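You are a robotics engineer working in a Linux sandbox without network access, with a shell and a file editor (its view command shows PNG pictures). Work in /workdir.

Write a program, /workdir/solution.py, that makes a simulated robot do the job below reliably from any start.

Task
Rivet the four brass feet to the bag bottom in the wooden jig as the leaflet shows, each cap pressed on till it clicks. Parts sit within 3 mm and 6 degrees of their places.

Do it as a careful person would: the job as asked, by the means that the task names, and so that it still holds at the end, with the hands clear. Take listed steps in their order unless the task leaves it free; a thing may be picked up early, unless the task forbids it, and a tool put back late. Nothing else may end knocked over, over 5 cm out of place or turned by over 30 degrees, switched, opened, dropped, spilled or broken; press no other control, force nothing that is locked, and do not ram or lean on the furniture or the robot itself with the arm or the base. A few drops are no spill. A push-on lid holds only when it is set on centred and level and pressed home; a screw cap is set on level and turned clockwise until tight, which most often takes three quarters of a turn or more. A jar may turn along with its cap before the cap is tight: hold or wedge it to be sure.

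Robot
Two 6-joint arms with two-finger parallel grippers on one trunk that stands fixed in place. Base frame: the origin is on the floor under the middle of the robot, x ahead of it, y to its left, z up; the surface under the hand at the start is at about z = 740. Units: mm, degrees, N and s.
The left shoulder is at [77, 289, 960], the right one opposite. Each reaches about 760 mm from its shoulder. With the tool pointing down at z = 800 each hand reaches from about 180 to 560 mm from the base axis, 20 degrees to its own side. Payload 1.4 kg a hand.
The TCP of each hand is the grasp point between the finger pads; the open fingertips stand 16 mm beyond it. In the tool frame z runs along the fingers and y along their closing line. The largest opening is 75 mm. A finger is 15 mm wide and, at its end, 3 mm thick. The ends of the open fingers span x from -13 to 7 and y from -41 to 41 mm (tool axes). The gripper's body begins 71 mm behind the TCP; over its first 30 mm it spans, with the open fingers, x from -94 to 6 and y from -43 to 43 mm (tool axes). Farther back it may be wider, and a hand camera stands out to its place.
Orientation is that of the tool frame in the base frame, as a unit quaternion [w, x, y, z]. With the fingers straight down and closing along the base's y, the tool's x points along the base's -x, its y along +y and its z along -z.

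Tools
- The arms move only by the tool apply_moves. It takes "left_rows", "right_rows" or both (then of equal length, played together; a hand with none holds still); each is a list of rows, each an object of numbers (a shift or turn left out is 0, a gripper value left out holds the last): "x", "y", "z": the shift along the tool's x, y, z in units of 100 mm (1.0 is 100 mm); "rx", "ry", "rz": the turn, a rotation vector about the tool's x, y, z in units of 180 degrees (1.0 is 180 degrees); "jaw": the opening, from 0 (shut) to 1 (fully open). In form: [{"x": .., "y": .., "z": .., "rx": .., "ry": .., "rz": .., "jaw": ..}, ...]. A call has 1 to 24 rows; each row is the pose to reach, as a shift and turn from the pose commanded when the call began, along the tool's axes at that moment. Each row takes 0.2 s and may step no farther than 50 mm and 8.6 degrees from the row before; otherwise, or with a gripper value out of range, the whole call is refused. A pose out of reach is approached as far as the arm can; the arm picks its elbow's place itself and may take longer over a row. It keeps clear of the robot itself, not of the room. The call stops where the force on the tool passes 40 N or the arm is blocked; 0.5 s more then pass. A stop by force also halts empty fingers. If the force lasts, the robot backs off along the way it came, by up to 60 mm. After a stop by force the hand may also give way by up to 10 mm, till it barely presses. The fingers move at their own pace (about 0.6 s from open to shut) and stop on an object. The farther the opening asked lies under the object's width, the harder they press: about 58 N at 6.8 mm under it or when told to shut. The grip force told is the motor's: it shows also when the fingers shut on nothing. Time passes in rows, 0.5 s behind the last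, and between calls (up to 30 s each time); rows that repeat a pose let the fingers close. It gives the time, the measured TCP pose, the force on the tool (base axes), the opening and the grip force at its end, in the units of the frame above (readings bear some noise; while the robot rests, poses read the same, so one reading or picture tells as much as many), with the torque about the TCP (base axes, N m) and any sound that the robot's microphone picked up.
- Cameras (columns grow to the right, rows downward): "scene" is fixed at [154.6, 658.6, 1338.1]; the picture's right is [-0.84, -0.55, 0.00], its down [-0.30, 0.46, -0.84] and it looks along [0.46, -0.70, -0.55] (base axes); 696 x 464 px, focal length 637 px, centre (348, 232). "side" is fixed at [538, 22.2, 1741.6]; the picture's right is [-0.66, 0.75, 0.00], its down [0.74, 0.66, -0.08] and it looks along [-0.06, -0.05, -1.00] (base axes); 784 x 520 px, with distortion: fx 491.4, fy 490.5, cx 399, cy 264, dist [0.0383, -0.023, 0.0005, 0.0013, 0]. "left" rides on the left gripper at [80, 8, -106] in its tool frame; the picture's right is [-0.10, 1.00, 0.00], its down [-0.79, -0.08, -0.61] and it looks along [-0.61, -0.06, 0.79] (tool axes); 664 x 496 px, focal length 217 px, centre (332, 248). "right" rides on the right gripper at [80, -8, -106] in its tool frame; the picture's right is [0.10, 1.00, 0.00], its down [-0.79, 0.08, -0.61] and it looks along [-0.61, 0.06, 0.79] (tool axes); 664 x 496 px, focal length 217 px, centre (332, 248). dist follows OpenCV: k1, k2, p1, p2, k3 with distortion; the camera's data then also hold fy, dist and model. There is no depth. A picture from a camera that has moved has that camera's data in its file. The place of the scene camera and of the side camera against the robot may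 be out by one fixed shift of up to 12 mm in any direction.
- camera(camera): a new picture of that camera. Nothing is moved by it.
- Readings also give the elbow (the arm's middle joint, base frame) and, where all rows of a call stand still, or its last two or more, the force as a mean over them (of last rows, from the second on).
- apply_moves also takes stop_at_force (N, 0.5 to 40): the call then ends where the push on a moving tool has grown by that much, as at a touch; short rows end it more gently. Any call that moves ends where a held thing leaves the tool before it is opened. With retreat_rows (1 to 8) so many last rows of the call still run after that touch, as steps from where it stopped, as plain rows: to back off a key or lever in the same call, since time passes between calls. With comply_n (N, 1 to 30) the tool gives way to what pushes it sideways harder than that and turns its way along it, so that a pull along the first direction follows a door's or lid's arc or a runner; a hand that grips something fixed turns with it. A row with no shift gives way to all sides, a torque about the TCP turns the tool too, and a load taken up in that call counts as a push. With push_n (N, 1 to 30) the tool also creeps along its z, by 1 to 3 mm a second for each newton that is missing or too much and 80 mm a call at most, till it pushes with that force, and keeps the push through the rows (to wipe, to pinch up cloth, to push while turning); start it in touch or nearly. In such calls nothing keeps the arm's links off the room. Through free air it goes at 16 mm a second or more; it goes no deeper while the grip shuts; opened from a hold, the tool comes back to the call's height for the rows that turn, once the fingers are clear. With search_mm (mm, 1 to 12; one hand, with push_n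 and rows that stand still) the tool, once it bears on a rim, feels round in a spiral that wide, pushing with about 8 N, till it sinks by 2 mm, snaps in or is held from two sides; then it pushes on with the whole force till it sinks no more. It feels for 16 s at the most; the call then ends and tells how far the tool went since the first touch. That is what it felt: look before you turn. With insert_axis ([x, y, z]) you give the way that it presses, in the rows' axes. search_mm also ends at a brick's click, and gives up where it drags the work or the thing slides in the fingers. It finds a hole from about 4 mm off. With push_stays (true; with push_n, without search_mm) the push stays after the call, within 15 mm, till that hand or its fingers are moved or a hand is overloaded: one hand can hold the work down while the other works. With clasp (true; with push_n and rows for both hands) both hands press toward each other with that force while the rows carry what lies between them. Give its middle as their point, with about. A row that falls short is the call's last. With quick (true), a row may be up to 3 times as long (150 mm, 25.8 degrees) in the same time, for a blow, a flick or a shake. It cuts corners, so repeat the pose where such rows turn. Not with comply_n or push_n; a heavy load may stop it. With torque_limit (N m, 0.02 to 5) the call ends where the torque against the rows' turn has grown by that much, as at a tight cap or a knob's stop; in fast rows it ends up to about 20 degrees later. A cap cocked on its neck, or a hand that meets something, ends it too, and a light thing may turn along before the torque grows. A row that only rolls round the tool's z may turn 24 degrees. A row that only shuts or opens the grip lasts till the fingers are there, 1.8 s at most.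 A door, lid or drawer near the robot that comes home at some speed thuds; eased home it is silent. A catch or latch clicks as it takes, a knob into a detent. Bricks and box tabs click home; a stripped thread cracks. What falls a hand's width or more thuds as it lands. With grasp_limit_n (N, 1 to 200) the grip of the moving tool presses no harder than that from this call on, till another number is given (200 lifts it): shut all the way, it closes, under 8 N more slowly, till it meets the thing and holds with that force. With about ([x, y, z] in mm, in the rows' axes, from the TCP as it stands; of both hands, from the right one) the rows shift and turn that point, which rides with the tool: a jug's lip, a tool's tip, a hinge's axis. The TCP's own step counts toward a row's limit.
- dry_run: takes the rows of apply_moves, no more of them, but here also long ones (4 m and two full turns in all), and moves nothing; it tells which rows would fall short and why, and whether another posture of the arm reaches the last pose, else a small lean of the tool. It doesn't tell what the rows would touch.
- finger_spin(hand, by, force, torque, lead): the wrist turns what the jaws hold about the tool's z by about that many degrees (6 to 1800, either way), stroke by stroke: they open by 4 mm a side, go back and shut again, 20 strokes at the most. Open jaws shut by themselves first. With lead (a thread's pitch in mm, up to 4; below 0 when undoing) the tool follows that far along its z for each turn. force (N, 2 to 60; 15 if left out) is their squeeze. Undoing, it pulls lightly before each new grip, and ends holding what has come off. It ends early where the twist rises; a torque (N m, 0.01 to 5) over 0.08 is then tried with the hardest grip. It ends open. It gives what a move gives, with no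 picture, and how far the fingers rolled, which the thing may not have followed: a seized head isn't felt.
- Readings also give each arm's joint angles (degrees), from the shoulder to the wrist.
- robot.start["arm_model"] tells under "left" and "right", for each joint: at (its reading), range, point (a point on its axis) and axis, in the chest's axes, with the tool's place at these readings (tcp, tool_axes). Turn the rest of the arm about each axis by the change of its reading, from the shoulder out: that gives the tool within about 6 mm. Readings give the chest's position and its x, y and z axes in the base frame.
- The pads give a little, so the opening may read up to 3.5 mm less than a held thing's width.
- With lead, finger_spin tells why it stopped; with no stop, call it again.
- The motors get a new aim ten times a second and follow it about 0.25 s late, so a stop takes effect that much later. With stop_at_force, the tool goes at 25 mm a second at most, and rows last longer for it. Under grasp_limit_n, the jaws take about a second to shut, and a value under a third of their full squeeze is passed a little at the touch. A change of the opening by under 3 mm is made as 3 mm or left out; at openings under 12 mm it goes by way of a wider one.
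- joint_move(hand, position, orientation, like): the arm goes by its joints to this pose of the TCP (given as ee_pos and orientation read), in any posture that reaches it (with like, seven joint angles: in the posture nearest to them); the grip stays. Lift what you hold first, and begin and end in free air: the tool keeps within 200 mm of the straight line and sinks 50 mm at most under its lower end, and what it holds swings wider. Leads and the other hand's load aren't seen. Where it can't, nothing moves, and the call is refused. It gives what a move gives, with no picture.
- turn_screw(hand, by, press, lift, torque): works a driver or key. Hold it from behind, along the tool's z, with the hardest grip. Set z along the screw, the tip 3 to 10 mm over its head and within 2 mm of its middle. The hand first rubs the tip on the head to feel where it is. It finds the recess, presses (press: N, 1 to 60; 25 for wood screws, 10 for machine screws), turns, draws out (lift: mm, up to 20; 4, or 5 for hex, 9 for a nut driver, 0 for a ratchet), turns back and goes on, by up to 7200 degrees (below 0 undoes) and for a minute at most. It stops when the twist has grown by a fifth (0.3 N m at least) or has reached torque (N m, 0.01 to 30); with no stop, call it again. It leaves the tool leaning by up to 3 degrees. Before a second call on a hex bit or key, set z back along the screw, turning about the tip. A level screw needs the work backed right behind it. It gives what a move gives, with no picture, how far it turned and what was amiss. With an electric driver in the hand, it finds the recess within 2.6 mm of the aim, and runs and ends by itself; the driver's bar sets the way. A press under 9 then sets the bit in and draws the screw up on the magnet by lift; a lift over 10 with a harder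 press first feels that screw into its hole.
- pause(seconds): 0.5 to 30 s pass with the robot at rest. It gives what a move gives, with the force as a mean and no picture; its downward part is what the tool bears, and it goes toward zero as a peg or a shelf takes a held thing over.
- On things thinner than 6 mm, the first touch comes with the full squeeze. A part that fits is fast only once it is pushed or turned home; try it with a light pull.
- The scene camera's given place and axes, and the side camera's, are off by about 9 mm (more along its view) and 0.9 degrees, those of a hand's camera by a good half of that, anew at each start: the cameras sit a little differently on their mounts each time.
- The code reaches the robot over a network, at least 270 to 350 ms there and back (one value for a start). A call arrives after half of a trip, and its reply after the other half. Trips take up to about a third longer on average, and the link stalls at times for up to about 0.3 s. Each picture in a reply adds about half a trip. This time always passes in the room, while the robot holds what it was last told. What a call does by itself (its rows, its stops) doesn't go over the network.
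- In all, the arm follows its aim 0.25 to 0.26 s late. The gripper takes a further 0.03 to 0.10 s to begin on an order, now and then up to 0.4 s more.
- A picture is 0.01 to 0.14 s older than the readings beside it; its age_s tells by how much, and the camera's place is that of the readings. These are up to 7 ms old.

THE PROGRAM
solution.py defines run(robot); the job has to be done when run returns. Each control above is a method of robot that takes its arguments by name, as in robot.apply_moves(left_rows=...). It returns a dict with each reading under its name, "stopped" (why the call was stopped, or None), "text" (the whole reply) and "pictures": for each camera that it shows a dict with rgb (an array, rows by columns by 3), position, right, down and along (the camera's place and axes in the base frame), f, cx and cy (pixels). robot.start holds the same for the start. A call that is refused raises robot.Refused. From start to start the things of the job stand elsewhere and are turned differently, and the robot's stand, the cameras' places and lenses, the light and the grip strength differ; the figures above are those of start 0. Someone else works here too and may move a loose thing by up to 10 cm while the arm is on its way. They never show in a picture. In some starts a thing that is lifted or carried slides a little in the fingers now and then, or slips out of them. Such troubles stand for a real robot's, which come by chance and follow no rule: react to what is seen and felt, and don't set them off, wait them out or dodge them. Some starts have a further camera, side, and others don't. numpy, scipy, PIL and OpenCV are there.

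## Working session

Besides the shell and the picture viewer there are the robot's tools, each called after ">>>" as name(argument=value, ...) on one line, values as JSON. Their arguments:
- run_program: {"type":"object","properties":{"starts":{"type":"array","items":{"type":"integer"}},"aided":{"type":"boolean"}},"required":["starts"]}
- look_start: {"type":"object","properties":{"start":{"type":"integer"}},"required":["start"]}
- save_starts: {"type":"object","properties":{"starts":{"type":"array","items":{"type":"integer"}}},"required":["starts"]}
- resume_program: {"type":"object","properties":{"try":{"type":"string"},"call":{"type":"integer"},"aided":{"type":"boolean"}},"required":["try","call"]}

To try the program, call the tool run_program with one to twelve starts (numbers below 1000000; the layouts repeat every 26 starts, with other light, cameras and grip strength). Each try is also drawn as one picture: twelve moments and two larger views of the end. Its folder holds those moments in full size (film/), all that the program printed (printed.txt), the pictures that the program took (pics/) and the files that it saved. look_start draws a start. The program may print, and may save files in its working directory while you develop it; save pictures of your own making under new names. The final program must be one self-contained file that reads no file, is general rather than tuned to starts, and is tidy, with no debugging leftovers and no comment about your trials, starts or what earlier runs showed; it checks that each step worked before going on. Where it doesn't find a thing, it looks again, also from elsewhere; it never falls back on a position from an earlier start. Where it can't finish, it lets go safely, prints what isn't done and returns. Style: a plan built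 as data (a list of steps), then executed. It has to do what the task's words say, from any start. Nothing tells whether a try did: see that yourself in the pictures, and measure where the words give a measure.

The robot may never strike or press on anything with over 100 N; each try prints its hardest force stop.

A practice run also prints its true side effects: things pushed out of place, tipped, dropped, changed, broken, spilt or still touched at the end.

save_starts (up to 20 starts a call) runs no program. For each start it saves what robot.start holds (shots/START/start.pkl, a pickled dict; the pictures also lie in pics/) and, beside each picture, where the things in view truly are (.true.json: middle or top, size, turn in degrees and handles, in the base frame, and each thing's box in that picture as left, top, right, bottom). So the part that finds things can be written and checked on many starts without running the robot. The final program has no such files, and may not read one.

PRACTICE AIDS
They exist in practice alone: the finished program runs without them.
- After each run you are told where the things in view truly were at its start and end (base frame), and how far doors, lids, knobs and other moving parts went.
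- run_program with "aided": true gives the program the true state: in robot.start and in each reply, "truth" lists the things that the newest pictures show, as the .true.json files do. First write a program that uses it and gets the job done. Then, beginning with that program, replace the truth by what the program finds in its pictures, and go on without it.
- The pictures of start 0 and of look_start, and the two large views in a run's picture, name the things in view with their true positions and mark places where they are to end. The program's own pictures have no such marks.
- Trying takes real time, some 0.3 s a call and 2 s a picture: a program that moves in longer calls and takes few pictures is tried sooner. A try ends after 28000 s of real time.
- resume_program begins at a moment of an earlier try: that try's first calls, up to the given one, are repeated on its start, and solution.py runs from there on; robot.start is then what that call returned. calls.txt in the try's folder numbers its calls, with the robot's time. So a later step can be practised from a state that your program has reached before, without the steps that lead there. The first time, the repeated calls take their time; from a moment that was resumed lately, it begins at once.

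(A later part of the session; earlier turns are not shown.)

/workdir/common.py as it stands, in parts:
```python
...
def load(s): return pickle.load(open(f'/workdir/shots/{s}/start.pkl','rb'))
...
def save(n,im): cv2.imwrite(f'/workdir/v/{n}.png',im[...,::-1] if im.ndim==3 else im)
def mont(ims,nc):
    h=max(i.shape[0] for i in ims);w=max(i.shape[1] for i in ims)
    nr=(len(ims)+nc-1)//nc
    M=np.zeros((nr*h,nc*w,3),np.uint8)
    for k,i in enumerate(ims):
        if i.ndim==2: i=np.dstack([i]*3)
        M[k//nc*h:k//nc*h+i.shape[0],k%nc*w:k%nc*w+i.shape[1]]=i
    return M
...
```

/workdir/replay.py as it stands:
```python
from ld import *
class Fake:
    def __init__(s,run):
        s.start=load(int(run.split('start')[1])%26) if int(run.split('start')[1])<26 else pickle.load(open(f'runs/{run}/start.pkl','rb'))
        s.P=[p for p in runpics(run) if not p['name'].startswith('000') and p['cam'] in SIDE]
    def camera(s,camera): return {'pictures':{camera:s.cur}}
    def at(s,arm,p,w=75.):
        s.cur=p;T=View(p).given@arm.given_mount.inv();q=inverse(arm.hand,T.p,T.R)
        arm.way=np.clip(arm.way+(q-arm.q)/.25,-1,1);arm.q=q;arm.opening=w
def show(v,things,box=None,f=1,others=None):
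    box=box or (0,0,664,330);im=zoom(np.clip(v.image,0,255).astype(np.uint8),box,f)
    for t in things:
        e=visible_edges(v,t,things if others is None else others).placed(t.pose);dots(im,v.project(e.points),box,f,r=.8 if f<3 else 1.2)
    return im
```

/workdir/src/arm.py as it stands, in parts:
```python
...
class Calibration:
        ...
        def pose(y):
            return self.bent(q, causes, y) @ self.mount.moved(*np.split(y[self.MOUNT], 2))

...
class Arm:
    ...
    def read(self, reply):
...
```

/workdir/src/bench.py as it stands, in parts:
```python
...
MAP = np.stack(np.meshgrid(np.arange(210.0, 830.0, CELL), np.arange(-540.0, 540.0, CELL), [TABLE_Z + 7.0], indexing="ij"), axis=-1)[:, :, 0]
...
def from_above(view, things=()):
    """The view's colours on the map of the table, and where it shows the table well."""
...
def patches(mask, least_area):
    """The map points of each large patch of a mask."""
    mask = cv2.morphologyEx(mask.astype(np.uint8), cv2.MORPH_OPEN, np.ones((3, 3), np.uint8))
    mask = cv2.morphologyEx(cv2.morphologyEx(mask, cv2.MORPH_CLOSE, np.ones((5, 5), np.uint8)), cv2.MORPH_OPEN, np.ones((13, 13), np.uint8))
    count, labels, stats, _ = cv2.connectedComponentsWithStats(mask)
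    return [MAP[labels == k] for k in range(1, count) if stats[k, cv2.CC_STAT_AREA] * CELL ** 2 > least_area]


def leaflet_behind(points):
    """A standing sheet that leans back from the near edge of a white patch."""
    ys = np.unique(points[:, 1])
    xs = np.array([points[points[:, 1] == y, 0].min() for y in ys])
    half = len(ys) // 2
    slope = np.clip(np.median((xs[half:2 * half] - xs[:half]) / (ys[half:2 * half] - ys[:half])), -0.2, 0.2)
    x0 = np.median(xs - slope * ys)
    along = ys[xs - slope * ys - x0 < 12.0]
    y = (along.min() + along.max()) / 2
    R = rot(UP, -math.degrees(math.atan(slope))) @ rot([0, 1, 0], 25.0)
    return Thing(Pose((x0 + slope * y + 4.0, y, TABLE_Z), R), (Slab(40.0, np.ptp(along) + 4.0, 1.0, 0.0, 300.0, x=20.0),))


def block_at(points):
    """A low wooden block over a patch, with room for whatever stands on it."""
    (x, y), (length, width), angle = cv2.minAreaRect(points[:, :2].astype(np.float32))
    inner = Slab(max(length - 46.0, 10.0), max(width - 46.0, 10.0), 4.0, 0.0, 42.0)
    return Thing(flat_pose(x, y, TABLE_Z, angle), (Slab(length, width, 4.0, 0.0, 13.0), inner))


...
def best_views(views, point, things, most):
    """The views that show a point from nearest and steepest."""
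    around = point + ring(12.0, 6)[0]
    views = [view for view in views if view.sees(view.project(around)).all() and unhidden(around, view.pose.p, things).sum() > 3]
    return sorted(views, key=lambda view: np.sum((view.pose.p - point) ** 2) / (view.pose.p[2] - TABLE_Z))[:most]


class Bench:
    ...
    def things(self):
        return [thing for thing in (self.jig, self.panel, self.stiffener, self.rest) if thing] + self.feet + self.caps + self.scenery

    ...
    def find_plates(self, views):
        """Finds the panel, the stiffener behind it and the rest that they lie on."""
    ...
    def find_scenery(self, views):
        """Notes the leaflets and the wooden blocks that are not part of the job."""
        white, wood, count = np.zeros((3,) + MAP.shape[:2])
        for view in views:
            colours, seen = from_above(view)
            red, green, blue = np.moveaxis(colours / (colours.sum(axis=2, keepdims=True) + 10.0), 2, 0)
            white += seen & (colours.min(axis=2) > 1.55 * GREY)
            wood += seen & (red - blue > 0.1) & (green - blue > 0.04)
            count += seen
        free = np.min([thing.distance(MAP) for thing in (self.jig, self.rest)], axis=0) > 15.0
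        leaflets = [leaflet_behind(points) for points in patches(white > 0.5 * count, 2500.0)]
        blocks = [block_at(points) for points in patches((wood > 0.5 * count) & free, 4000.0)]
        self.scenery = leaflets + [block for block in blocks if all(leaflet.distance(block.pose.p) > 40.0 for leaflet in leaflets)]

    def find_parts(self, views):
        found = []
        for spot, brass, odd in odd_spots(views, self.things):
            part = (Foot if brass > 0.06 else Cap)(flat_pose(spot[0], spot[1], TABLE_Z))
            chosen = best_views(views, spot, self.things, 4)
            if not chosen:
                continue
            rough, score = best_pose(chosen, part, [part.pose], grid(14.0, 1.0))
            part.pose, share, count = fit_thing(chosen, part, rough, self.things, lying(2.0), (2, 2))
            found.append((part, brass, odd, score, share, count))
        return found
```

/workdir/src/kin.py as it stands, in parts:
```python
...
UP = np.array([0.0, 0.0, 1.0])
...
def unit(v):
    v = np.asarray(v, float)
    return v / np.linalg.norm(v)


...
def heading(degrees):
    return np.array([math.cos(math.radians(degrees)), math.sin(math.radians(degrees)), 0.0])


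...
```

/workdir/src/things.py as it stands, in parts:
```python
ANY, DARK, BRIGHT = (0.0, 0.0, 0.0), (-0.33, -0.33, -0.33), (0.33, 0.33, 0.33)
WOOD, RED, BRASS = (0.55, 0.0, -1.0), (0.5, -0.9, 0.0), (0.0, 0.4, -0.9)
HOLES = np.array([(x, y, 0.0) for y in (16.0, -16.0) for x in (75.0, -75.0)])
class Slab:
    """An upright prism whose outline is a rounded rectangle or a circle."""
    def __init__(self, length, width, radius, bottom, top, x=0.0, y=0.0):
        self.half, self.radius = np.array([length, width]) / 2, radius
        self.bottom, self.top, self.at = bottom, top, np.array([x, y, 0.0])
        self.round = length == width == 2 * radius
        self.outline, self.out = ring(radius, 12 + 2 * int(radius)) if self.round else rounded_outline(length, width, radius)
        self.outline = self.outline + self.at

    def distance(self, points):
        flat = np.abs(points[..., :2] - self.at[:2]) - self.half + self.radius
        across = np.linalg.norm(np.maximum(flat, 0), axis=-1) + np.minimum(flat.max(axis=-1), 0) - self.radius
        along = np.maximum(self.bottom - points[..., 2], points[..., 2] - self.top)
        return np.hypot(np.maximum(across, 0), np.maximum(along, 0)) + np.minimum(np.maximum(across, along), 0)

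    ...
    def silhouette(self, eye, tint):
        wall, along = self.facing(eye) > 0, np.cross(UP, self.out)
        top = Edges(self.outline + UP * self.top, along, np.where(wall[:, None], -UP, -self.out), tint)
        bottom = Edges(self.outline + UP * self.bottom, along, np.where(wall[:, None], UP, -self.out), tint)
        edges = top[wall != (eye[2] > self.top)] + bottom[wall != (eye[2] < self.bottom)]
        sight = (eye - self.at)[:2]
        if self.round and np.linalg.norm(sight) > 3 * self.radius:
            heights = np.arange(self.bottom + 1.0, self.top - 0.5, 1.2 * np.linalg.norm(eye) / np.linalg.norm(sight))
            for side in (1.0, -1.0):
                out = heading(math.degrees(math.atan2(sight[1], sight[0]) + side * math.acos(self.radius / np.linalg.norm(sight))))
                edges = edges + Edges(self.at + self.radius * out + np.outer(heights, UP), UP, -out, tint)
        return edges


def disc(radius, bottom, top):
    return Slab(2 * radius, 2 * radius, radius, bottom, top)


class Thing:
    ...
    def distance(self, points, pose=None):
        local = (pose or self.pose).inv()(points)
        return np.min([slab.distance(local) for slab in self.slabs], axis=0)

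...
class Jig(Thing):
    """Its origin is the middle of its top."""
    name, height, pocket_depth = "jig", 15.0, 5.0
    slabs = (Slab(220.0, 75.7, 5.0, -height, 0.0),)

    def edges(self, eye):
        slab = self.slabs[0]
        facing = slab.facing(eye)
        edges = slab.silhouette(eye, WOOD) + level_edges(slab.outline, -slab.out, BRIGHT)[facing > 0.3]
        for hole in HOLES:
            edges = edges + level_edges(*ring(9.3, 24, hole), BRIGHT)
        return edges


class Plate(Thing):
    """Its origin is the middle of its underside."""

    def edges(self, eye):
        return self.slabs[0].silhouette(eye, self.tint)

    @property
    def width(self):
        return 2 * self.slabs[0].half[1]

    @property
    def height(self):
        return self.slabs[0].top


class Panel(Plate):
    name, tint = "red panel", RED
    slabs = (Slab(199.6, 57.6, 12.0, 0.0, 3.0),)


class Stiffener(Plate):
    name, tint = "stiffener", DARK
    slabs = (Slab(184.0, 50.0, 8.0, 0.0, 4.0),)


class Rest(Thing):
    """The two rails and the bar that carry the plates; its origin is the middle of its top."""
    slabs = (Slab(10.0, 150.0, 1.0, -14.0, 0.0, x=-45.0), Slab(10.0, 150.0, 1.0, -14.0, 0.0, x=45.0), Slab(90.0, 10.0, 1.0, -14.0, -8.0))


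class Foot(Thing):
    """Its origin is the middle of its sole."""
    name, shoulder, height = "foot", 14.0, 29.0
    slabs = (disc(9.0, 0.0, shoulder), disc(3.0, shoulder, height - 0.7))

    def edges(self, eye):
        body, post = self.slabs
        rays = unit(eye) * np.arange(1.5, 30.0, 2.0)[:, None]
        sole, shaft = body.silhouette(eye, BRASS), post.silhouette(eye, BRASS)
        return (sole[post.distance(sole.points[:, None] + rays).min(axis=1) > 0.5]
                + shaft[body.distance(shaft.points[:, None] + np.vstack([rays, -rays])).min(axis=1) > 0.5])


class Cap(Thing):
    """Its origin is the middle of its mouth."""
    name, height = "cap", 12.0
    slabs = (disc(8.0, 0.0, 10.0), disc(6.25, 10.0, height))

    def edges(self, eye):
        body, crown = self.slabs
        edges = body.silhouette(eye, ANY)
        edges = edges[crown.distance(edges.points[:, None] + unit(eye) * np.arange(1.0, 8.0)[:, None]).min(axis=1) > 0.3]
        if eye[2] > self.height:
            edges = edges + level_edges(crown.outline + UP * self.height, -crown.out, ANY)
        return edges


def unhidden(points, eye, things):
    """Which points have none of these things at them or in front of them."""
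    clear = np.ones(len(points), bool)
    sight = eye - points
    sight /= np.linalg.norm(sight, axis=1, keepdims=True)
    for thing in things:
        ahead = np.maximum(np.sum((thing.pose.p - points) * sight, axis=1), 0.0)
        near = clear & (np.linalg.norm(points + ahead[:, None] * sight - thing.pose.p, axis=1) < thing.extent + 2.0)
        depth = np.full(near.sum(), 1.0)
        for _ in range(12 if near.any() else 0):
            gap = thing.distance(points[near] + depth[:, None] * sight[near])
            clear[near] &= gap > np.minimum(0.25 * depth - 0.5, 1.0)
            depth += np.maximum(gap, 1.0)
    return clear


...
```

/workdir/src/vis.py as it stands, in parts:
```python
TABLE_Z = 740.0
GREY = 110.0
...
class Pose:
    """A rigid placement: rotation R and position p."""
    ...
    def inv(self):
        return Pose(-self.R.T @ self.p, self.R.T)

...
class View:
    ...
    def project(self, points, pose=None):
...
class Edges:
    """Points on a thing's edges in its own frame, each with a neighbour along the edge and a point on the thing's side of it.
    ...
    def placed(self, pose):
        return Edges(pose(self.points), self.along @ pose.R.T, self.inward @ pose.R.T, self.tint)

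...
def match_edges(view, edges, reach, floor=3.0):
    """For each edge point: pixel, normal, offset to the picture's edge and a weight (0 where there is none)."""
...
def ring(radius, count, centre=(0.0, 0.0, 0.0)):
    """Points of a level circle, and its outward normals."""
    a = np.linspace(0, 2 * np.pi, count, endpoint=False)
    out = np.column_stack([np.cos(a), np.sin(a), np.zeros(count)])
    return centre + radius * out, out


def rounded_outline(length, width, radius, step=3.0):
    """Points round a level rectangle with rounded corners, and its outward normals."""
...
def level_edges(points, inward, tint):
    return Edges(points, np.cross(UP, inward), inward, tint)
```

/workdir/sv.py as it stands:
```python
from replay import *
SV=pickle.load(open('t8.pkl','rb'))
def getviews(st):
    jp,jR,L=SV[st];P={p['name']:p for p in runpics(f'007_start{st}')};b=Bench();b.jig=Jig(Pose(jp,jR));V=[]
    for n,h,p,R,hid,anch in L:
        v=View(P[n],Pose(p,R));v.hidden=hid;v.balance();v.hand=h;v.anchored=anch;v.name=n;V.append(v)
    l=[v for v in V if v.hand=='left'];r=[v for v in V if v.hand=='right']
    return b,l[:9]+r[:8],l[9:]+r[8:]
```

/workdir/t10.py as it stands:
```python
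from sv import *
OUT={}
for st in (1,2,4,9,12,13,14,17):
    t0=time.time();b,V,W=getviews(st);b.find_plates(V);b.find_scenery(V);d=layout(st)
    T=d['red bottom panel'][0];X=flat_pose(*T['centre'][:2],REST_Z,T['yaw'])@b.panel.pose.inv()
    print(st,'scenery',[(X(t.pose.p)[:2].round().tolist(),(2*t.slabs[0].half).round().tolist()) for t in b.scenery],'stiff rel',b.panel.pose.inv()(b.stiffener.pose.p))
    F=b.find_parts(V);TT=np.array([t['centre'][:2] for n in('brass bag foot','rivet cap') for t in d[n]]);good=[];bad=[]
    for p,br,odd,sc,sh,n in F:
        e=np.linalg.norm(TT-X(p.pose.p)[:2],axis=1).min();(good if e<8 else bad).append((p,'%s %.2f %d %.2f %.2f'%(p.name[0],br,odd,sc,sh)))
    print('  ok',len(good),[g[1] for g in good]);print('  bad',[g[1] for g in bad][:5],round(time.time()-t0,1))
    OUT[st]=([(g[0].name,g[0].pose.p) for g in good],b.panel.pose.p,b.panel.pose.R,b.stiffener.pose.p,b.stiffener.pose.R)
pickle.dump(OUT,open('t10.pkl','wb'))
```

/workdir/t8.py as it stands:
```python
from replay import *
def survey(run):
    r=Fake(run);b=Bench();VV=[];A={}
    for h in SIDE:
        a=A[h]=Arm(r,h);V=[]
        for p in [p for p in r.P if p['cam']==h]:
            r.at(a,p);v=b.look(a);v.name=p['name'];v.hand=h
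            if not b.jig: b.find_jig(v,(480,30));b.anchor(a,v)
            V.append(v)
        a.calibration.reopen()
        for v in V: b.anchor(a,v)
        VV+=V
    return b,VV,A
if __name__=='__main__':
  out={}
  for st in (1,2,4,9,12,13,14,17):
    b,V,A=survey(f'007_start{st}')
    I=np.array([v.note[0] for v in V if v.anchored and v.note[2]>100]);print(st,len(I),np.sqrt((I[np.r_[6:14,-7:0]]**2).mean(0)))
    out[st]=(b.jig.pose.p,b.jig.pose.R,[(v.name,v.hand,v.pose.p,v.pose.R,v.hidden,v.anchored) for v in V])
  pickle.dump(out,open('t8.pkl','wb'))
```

View /workdir/v/a.png

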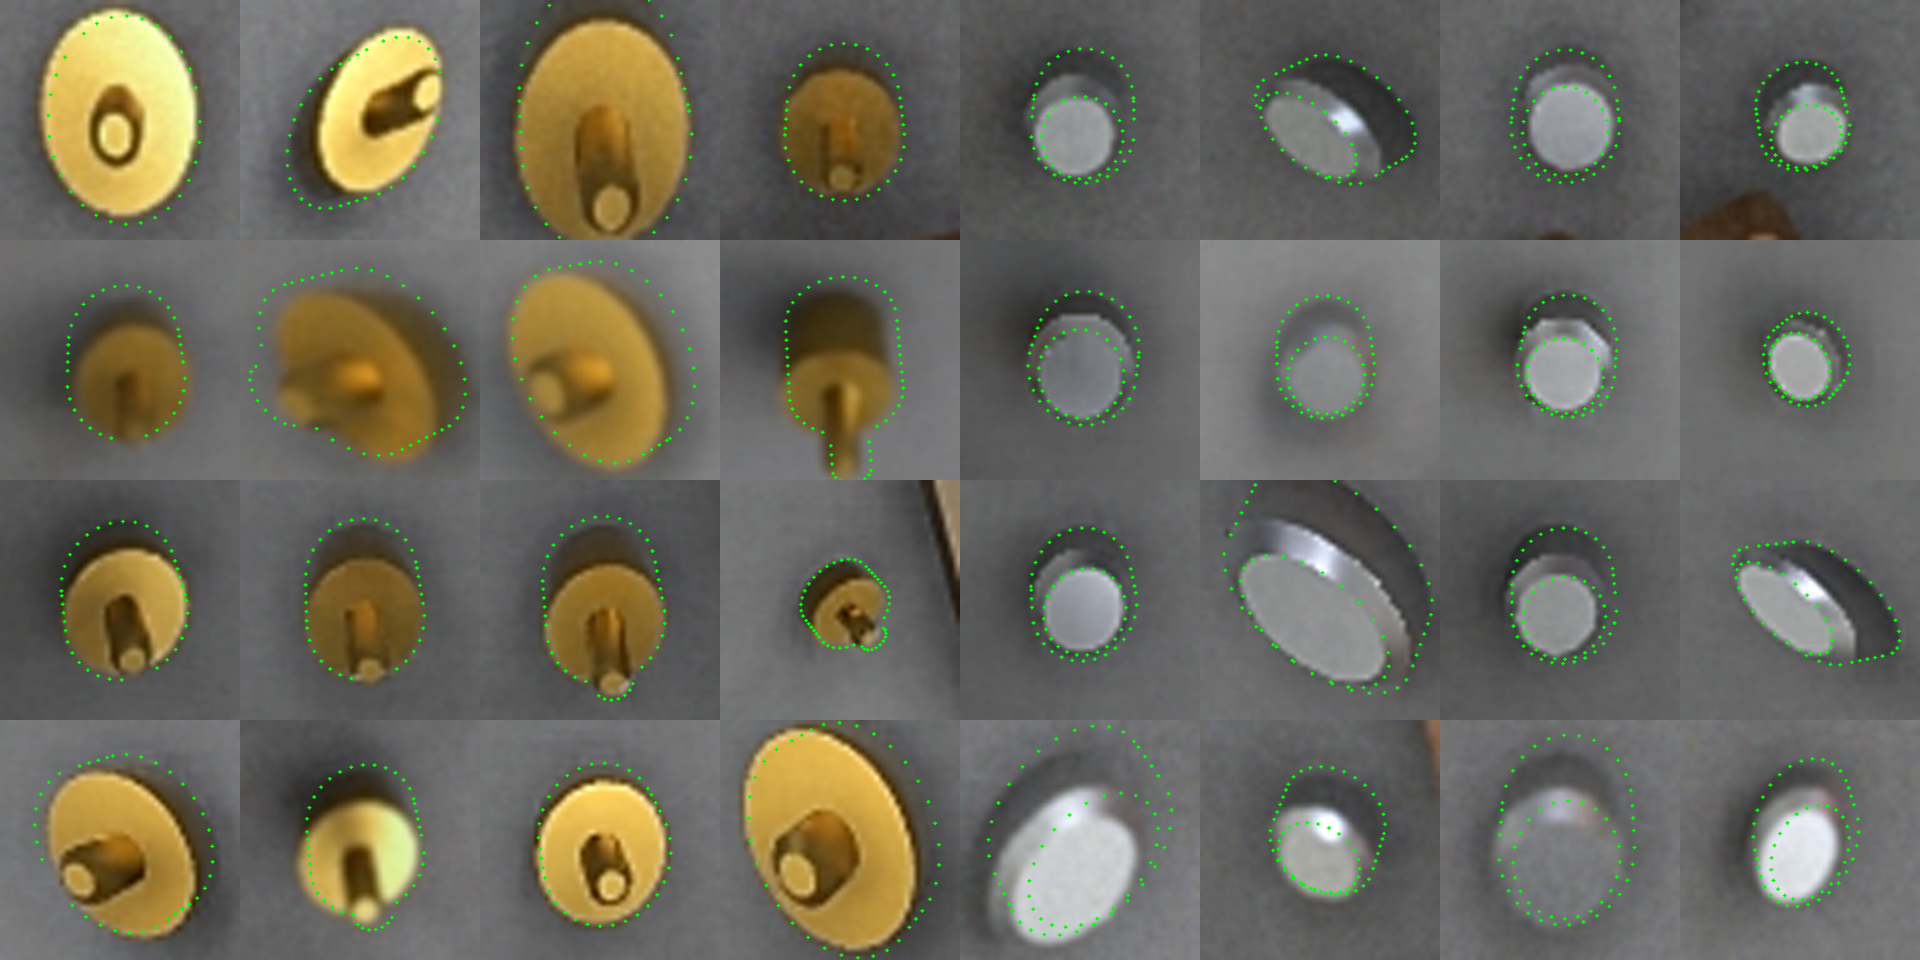

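```bash
cd /workdir && cat > t14.py <<'EOF'
from sv import *
O=pickle.load(open('t10.pkl','rb'));GOLD=(.4,.3,-.55)
def rings(kind,d,eye):
    # returns edges, ring id
    E=None;ID=[]
    for k,(r,z) in enumerate(d):
        p,o=ring(r,24,(0,0,z));s=eye-p;f=np.sum(s*o,1)/np.linalg.norm(s,axis=1)
        if kind=='foot':
            post=disc(3,14,29);ok=post.distance(p[:,None]+unit(eye)*np.arange(1.5,30,2)[:,None]).min(1)>.7
            e=[Edges(p,np.cross(UP,o),UP,BRASS)[f>.35],level_edges(p,-o,GOLD)[ok],level_edges(p,-o,BRIGHT)[::2]][k]
        else: e=[Edges(p,np.cross(UP,o),UP,ANY)[f>.35],level_edges(p,-o,ANY)[f>-.25],level_edges(p,-o,ANY)][k]
        E=e if E is None else E+e;ID+=[k]*len(e)
    return E,np.array(ID)
DATA={st:getviews(st) for st in O}
for kind,d in (('foot',[(9,0),(9,14),(2,29)]),('cap',[(8,0),(8,10),(5.8,12)])):
    d=np.array(d,float);items=[]
    for st,(b,V,W) in DATA.items():
        for n,p in [x for x in O[st][0] if x[0]==kind][:4]:
            for v in best_views(V+W,p,[b.jig],6):
                if np.linalg.norm(v.pose.p-p)<260: items.append([st,tuple(p),v,p.copy()])
    for reach in (3,3,2,2,1.5):
        H=np.eye(6)*.01;g=np.zeros(6);H[3,3]=1e6;later=[];hit=[[],[],[]]
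        for it in items:
            v,p=it[2:];e,ID=rings(kind,d,v.pose.p-p);e=e.placed(Pose(p));uv,nr,off,w=match_edges(v,e,reach);w=w/(1+(off/max(.5,reach/3))**2)**2;P=e.points
            for k in range(3): hit[k]+=list(((w>0)&(np.abs(off)<1))[ID==k])
            def J(dP): return np.sum((v.project(P+.01*dP)-uv)*nr,1)/.01
            out=(P-p)*[1,1,0];out/=np.linalg.norm(out,axis=1,keepdims=True)
            Jd=np.column_stack([J(k) for k in np.eye(3)[:2]]);Jg=np.column_stack([J(u*(ID==k)[:,None]) for k in range(3) for u in (out,UP)])
            A=np.linalg.inv(Jd.T@(Jd*w[:,None])+.1*np.eye(2));B=Jd.T@(Jg*w[:,None]);c=Jd.T@(w*off)
            H+=Jg.T@(Jg*w[:,None])-B.T@A@B;g+=Jg.T@(w*off)-B.T@A@c;later.append((A,B,c))
        x=np.linalg.solve(H,g);d+=x.reshape(3,2)
        for it,(A,B,c) in zip(items,later): it[3][:2]+=A@(c-B@x)
    print(kind,d.tolist(),[np.mean(h).round(2) for h in hit],len(items))
    # height by triangulation
    G={}
    for st,key,v,p in items: G.setdefault((st,key),[]).append((v.pose.p,unit(p+UP*d[1,1]-v.pose.p)))
    Z={}
    for (st,key),L in G.items():
        if len(L)<3: continue
        M=[np.eye(3)-np.outer(u,u) for _,u in L];X=np.linalg.solve(sum(M),sum(m@o for m,(o,_) in zip(M,L)))
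        Z.setdefault(st,[]).append('%.1f/%.1f'%(X[2]-d[1,1]-740,np.sqrt(np.mean([np.sum((m@(X-o))**2) for m,(o,_) in zip(M,L)]))))
    print(Z)
EOF
OMP_NUM_THREADS=1 python t14.py
```

```text
foot [[8.453214970812725, 1.727570938631082], [8.949779003024572, 13.999992611512969], [1.6478703175129605, 28.96796459040125]] [np.float64(0.98), np.float64(0.98), np.float64(0.84)] 121
{1: ['-0.7/0.4', '-1.1/0.3'], 2: ['-0.6/0.5', '-1.4/0.2'], 4: ['-0.8/0.4', '-0.8/0.4', '-1.5/0.1'], 9: ['-1.1/0.5', '-1.1/0.3', '-1.2/0.3'], 12: ['-1.1/0.2', '-1.7/0.2'], 13: ['-1.2/0.4', '-1.1/0.5', '-0.4/0.2', '-1.0/0.4'], 14: ['-1.2/0.4', '-1.2/0.2', '-1.4/0.3'], 17: ['-1.4/0.5', '-0.6/0.4', '-0.4/0.4', '-2.3/0.3']}
cap [[7.909189823760046, 0.8061774410761832], [7.757897819508076, 9.999992857687298], [5.986667122924285, 12.738645752626251]] [np.float64(0.96), np.float64(0.82), np.float64(0.94)] 108
{1: ['-2.5/0.3', '-1.2/0.5'], 2: ['-0.7/0.7', '-1.9/0.2', '-1.7/0.2', '-1.5/0.5'], 4: ['-0.6/0.5', '-1.9/0.4', '-0.4/0.9'], 9: ['-2.2/0.3', '-2.0/0.4'], 12: ['-1.1/0.3'], 13: ['-1.4/0.6', '-0.9/0.7', '-1.1/0.3'], 14: ['-1.4/0.3', '-1.7/0.4'], 17: ['-2.7/0.3', '-1.3/0.5']}
```

```bash
cd /workdir && python - <<'EOF'
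s=open('src/things.py').read()
s=s.replace("WOOD, RED, BRASS = (0.55, 0.0, -1.0), (0.5, -0.9, 0.0), (0.0, 0.4, -0.9)","WOOD, RED, BRASS, GOLD = (0.55, 0.0, -1.0), (0.5, -0.9, 0.0), (0.0, 0.4, -0.9), (0.4, 0.3, -0.55)")
s=s.replace('''"jig", 15.0, 5.0
    slabs = (Slab(220.0, 75.7, 5.0, -height, 0.0),)''','''"jig", 16.0, 5.0
    slabs = (Slab(220.1, 75.7, 5.0, 1.0 - height, 0.0),)''').replace("ring(9.3, 24, hole)","ring(9.36, 24, hole)")
a=s.index("class Plate");b=s.index("class Rest")
s=s[:a]+'''class Plate(Thing):
    """Its origin is the middle of its underside."""

    def edges(self, eye):
        edges = self.outline_edges(eye)
        for hole in HOLES:
            edges = edges + level_edges(*ring(3.6, 10, hole + UP * self.height), self.hole_tint)
        return edges


class Panel(Plate):
    name, width, height, hole_tint = "red panel", 57.6, 3.0, (0.6, 0.0, 0.0)
    slabs = (Slab(199.4, 57.2, 12.3, 0.0, height),)

    def outline_edges(self, eye):
        return self.slabs[0].silhouette(eye, RED)


class Stiffener(Plate):
    name, width, height, hole_tint = "stiffener", 49.6, 4.0, ANY
    slabs = (Slab(183.2, 49.4, 7.0, 0.0, height),)

    def outline_edges(self, eye):
        slab = self.slabs[0]
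        top, facing = slab.outline + UP * self.height, slab.facing(eye)
        return level_edges(top, -slab.out, BRIGHT)[facing > 0.25] + level_edges(top, -slab.out, ANY)[facing < 0.05]


'''+s[b:]
a=s.index("class Foot");b=s.index("def unhidden")
s=s[:a]+'''class Foot(Thing):
    """Its origin is the middle of its sole."""
    name, shoulder, height = "foot", 14.0, 29.0
    slabs = (disc(9.0, 0.0, shoulder), disc(3.0, shoulder, height))
    sole, shaft = disc(8.6, 1.2, shoulder), disc(2.9, shoulder, height - 2.0)

    def edges(self, eye):
        body, post = self.slabs
        rays = unit(eye) * np.arange(1.5, 30.0, 2.0)[:, None]
        edges = Edges(self.sole.outline + UP * self.sole.bottom, np.cross(UP, self.sole.out), UP, BRASS)[self.sole.facing(eye) > 0.3]
        if eye[2] > self.shoulder:
            edges = edges + level_edges(body.outline + UP * self.shoulder, -body.out, GOLD)
        edges = (edges + body.flanks(eye, BRASS))
        edges = edges[post.distance(edges.points[:, None] + rays).min(axis=1) > 0.7]
        shaft = self.shaft.flanks(eye, BRASS)
        return edges + shaft[body.distance(shaft.points[:, None] + np.vstack([rays, -rays])).min(axis=1) > 0.7]


class Cap(Thing):
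    """Its origin is the middle of its mouth."""
    name, height = "cap", 12.0
    slabs = (disc(7.9, 0.2, 9.5), disc(6.0, 9.5, height + 0.1))

    def edges(self, eye):
        body, crown = self.slabs
        facing = body.facing(eye)
        edges = body.flanks(eye, ANY) + level_edges(body.outline + UP * body.top, -body.out, ANY)[facing > -0.25]
        edges = edges + level_edges(body.outline + UP * body.bottom, -body.out, ANY)[(facing > 0.3) | (eye[2] < 0.0)]
        return edges + level_edges(crown.outline + UP * crown.top, -crown.out, ANY)[np.full(len(crown.out), eye[2] > self.height)]


'''+s[b:]
a=s.index("        edges = top[wall !=");b=s.index("def disc(")
s=s[:a]+'''        return top[wall != (eye[2] > self.top)] + bottom[wall != (eye[2] < self.bottom)]

    def flanks(self, eye, tint):
        """The two lines at which a round slab's wall turns out of sight."""
        range_ = max(np.linalg.norm(eye[:2]), self.radius)
        heights = np.arange(self.bottom + 1.5, self.top - 1.0, 1.5 * np.linalg.norm(eye) / range_)[range_ > 0.4 * abs(eye[2])].ravel()
        outs = [heading(math.degrees(math.atan2(eye[1], eye[0]) + side * math.acos(self.radius / range_))) for side in (1, -1)]
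        left, right = (Edges(self.radius * out + np.outer(heights, UP), UP, -out, tint) for out in outs)
        return left + right


'''+s[b:]
s=s.replace("edges = (edges + body.flanks(eye, BRASS))","edges = edges + body.flanks(eye, BRASS)")
s=s.replace('''        self.round = length == width == 2 * radius
        self.outline, self.out = ring(radius, 12 + 2 * int(radius)) if self.round else rounded_outline(length, width, radius)''','''        self.outline, self.out = ring(radius, 12 + 2 * int(radius)) if length == 2 * radius else rounded_outline(length, width, radius)''')
open('src/things.py','w').write(s)
EOF
export OMP_NUM_THREADS=1; python t8.py >/dev/null; sed -i "s/good=\[\];bad=\[\]/good=[];bad=[];F.sort(key=lambda f:-f[3])/; s/'%s %.2f %d %.2f %.2f'%(p.name\[0\],br,odd,sc,sh)/'%s %.2f %.2f'%(p.name[0],sc,sh)+(str(X(p.pose.p)[:2].round()) if e>8 else '')/; s/\[:5\]/[:3]/; s/print(st,'scenery.*/print(st,b.panel.pose.inv()(b.stiffener.pose.p))/" t10.py; python t10.py
```

```text
1 [ 0.39 84.99 -0.  ]
  ok 9 ['f 0.98 0.95', 'f 0.94 0.91', 'f 0.74 0.64', 'c 0.73 0.86', 'c 0.65 0.66', 'f 0.62 0.73', 'c 0.59 0.66', 'c 0.56 0.64', 'f 0.41 0.60']
  bad ['c 0.47 0.50[439. 411.]', 'c 0.46 0.49[462. 437.]', 'c 0.37 0.43[503. 410.]'] 6.0
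2 [ 1.72 84.77 -0.  ]
  ok 8 ['f 0.96 0.98', 'f 0.94 0.95', 'f 0.90 0.66', 'f 0.88 0.70', 'c 0.83 0.88', 'c 0.83 0.86', 'c 0.75 0.84', 'c 0.71 0.85']
  bad ['c 0.47 0.52[550. 513.]', 'c 0.42 0.55[520. 470.]', 'c 0.35 0.51[550. 474.]'] 5.5
4 [ 1.13 85.01 -0.  ]
  ok 9 ['f 0.96 0.86', 'f 0.96 0.79', 'f 0.92 0.80', 'f 0.84 0.80', 'c 0.82 0.71', 'c 0.73 0.68', 'c 0.57 0.69', 'c 0.51 0.47', 'c 0.50 0.59']
  bad ['c 0.46 0.47[460. 438.]', 'c 0.45 0.44[437. 409.]', 'c 0.33 0.40[502. 407.]'] 5.3
9 [-0.02 85.56 -0.  ]
  ok 8 ['f 0.96 0.94', 'f 0.94 0.94', 'f 0.91 0.91', 'c 0.89 0.65', 'c 0.87 0.79', 'c 0.73 0.79', 'f 0.64 0.70', 'c 0.52 0.65']
  bad ['c 0.40 0.39[618. 256.]', 'c 0.34 0.51[834. 457.]', 'c 0.32 0.48[529. 164.]'] 5.5
12 [-0.16 85.24 -0.  ]
  ok 8 ['f 0.94 0.96', 'f 0.93 0.86', 'f 0.93 0.98', 'f 0.90 0.82', 'c 0.81 0.81', 'c 0.79 0.79', 'c 0.73 0.74', 'c 0.71 0.83']
  bad ['c 0.47 0.53[555. 475.]', 'c 0.45 0.47[554. 416.]', 'c 0.40 0.67[528. 482.]'] 5.3
13 [-0.39 85.29 -0.  ]
  ok 8 ['f 0.99 0.93', 'f 0.97 0.94', 'f 0.96 0.96', 'f 0.96 0.97', 'c 0.82 0.64', 'c 0.76 0.64', 'c 0.75 0.89', 'c 0.56 0.64']
  bad ['c 0.51 0.48[466. 422.]', 'c 0.48 0.65[472. 528.]', 'c 0.37 0.56[ 781. -277.]'] 5.4
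14 [ 0.58 85.01 -0.  ]
  ok 8 ['f 0.97 0.95', 'f 0.94 0.85', 'f 0.92 0.89', 'f 0.90 0.85', 'c 0.72 0.75', 'c 0.72 0.78', 'c 0.68 0.78', 'c 0.55 0.71']
  bad ['c 0.45 0.47[489. 311.]', 'c 0.43 0.41[520. 473.]', 'c 0.36 0.39[567. 470.]'] 5.5
17 [-0.66 85.57 -0.  ]
  ok 8 ['f 0.97 0.84', 'f 0.97 0.94', 'f 0.95 0.98', 'f 0.84 0.52', 'c 0.77 0.78', 'c 0.74 0.75', 'c 0.63 0.79', 'c 0.61 0.69']
  bad ['c 0.48 0.62[526. 477.]', 'c 0.45 0.50[548. 476.]', 'c 0.39 0.44[566. 375.]'] 5.3
```

```bash
cd /workdir && cat > t9.py <<'EOF'
from sv import *
ims=[]
for st in (1,4,14,13):
    b,V,_=getviews(st);S=[from_above(v) for v in V];C=np.array([np.where(s[...,None],c,np.nan) for c,s in S]);im=np.nan_to_num(np.nanmedian(C,0)).clip(0,255).astype(np.uint8)
    b.find_plates(V);b.find_scenery(V)
    for t in b.scenery:
        k=(t.distance(MAP)<2).astype(np.uint8);im[cv2.morphologyEx(k,cv2.MORPH_GRADIENT,np.ones((2,2),np.uint8))>0]=(0,255,0)
    ims.append(im[::-1,::-1])
    i=np.unravel_index(np.linalg.norm(MAP[...,:2]-[{1:470,4:470,14:520,13:470}[st],{1:470,4:470,14:370,13:320}[st]],axis=2).argmin(),MAP.shape[:2]);c=C[:,i[0],i[1]];print(c[np.isfinite(c[:,0])].round().astype(int).tolist())
save('a',cv2.resize(mont(ims,2),None,fx=1.3,fy=1.3))
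EOF
python -W ignore t9.py
```

```text
[[188, 166, 142], [190, 165, 140], [184, 162, 134]]
[[191, 172, 155], [201, 179, 151], [215, 203, 174]]
[[159, 137, 106]]
[[167, 143, 112]]
```

View /workdir/v/a.png

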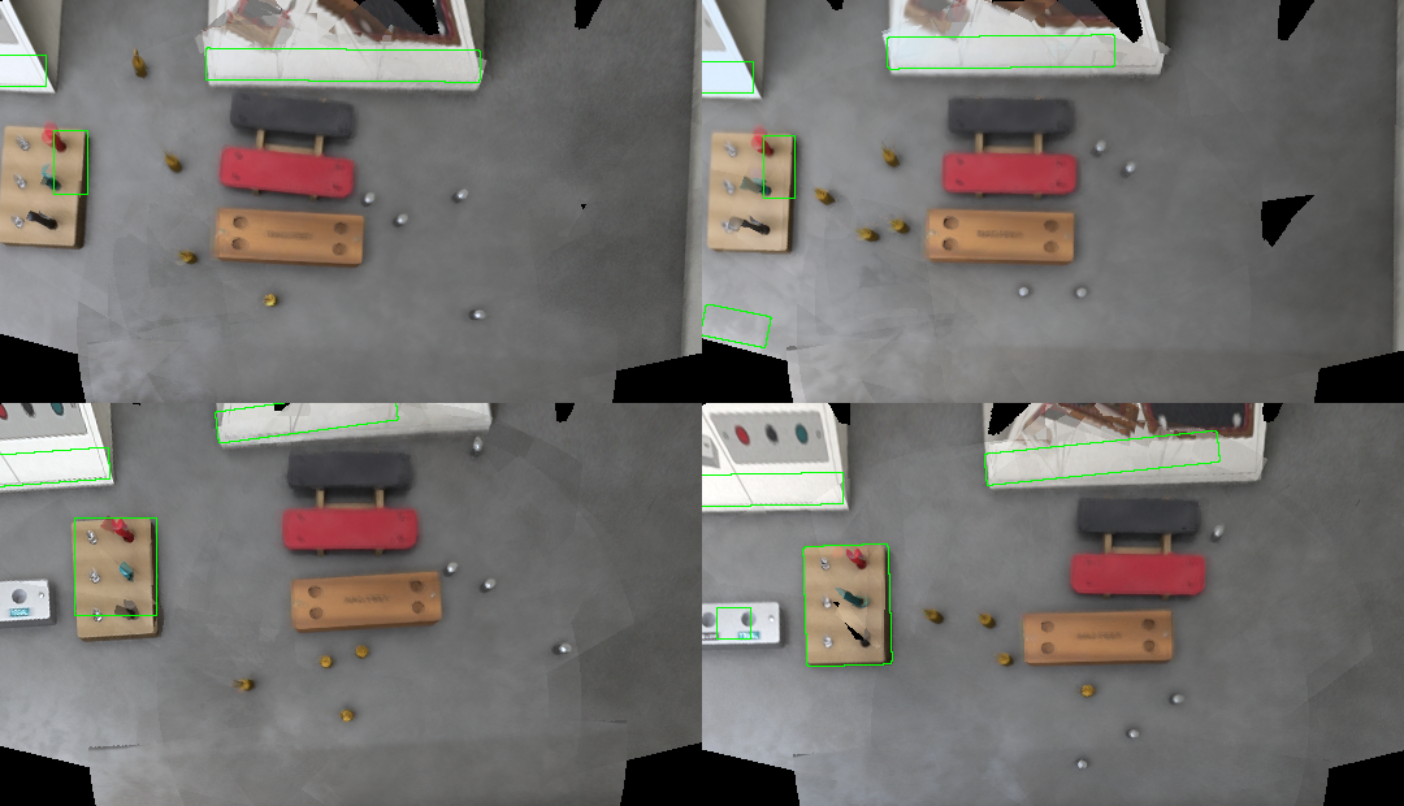

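```bash
cd /workdir && python - <<'EOF'
s=open('src/bench.py').read()
a=s.index("        white, wood, count = np.zeros");b=s.index("    def find_parts")
s=s[:a]+'''        layers = [np.ma.masked_array(colours, np.repeat(~seen[..., None], 3, axis=2)) for colours, seen in map(from_above, views)]
        colours = np.ma.median(np.ma.stack(layers), axis=0).filled(0.0)
        level, warmth = colours.mean(axis=2), (colours[..., 0] - colours[..., 2]) / (colours.sum(axis=2) + 10.0)
        behind = MAP[..., 0] > self.jig.pose.p[0] + 130.0
        table = np.ma.median(np.ma.masked_array(level, behind | (np.abs(warmth) > 0.04) | (level == 0)), axis=0).filled(GREY)
        free = np.min([thing.distance(MAP) for thing in (self.jig, self.panel, self.rest)], axis=0) > 20.0
        leaflets = [leaflet_behind(points) for points in patches(behind & (level > 1.33 * table) & (warmth < 0.05), 2000.0)]
        blocks = [block_at(points) for points in patches(free & (warmth > 0.05), 4000.0)]
        self.scenery = leaflets + [block for block in blocks if all(sheet.distance(block.pose.p) > 40.0 for sheet in leaflets)]

'''+s[b:]
s=s.replace("np.ones((5, 5), np.uint8)), cv2.MORPH_OPEN, np.ones((13, 13), np.uint8))","np.ones((7, 7), np.uint8)), cv2.MORPH_OPEN, np.ones((11, 11), np.uint8))")
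s=s.replace("Pose((x0 + slope * y + 4.0, y, TABLE_Z), R)","Pose((x0 + slope * y, y, TABLE_Z + 3.0), R)").replace("np.ptp(along) + 4.0","np.ptp(along) + 10.0")
open('src/bench.py','w').write(s)
EOF
sed -i 's/for st in (1,4,14,13)/for st in (1,2,4,9,12,13,14,17)/; /i=np.unravel_index/d; s/mont(ims,2),None,fx=1.3,fy=1.3/mont(ims,4),None,fx=.9,fy=.9/' t9.py; python -W ignore t9.py; python t10.py | grep bad
```

```text
  bad ['c 0.34 0.43[529. 124.]', 'c 0.27 0.57[713. 454.]', 'c 0.27 0.52[571.  -1.]'] 5.6
  bad ['c 0.47 0.52[550. 513.]', 'c 0.47 0.59[521. 469.]', 'c 0.39 0.39[551. 474.]'] 5.4
  bad ['c 0.29 0.43[556. 395.]', 'c 0.28 0.36[ 312. -532.]', 'c 0.28 0.30[615.  12.]'] 5.4
  bad ['c 0.40 0.39[618. 256.]', 'c 0.34 0.51[834. 457.]', 'c 0.32 0.48[529. 164.]'] 5.6
  bad ['c 0.47 0.53[555. 475.]', 'c 0.45 0.47[554. 416.]', 'c 0.40 0.67[528. 482.]'] 5.5
  bad ['c 0.51 0.49[466. 422.]', 'c 0.50 0.48[494. 528.]', 'c 0.48 0.67[471. 528.]'] 5.6
  bad ['c 0.46 0.68[523. 517.]', 'c 0.38 0.56[519. 469.]', 'c 0.36 0.39[567. 470.]'] 5.5
  bad ['c 0.48 0.62[526. 477.]', 'c 0.45 0.50[548. 476.]', 'c 0.37 0.20[566. 374.]'] 5.4
```

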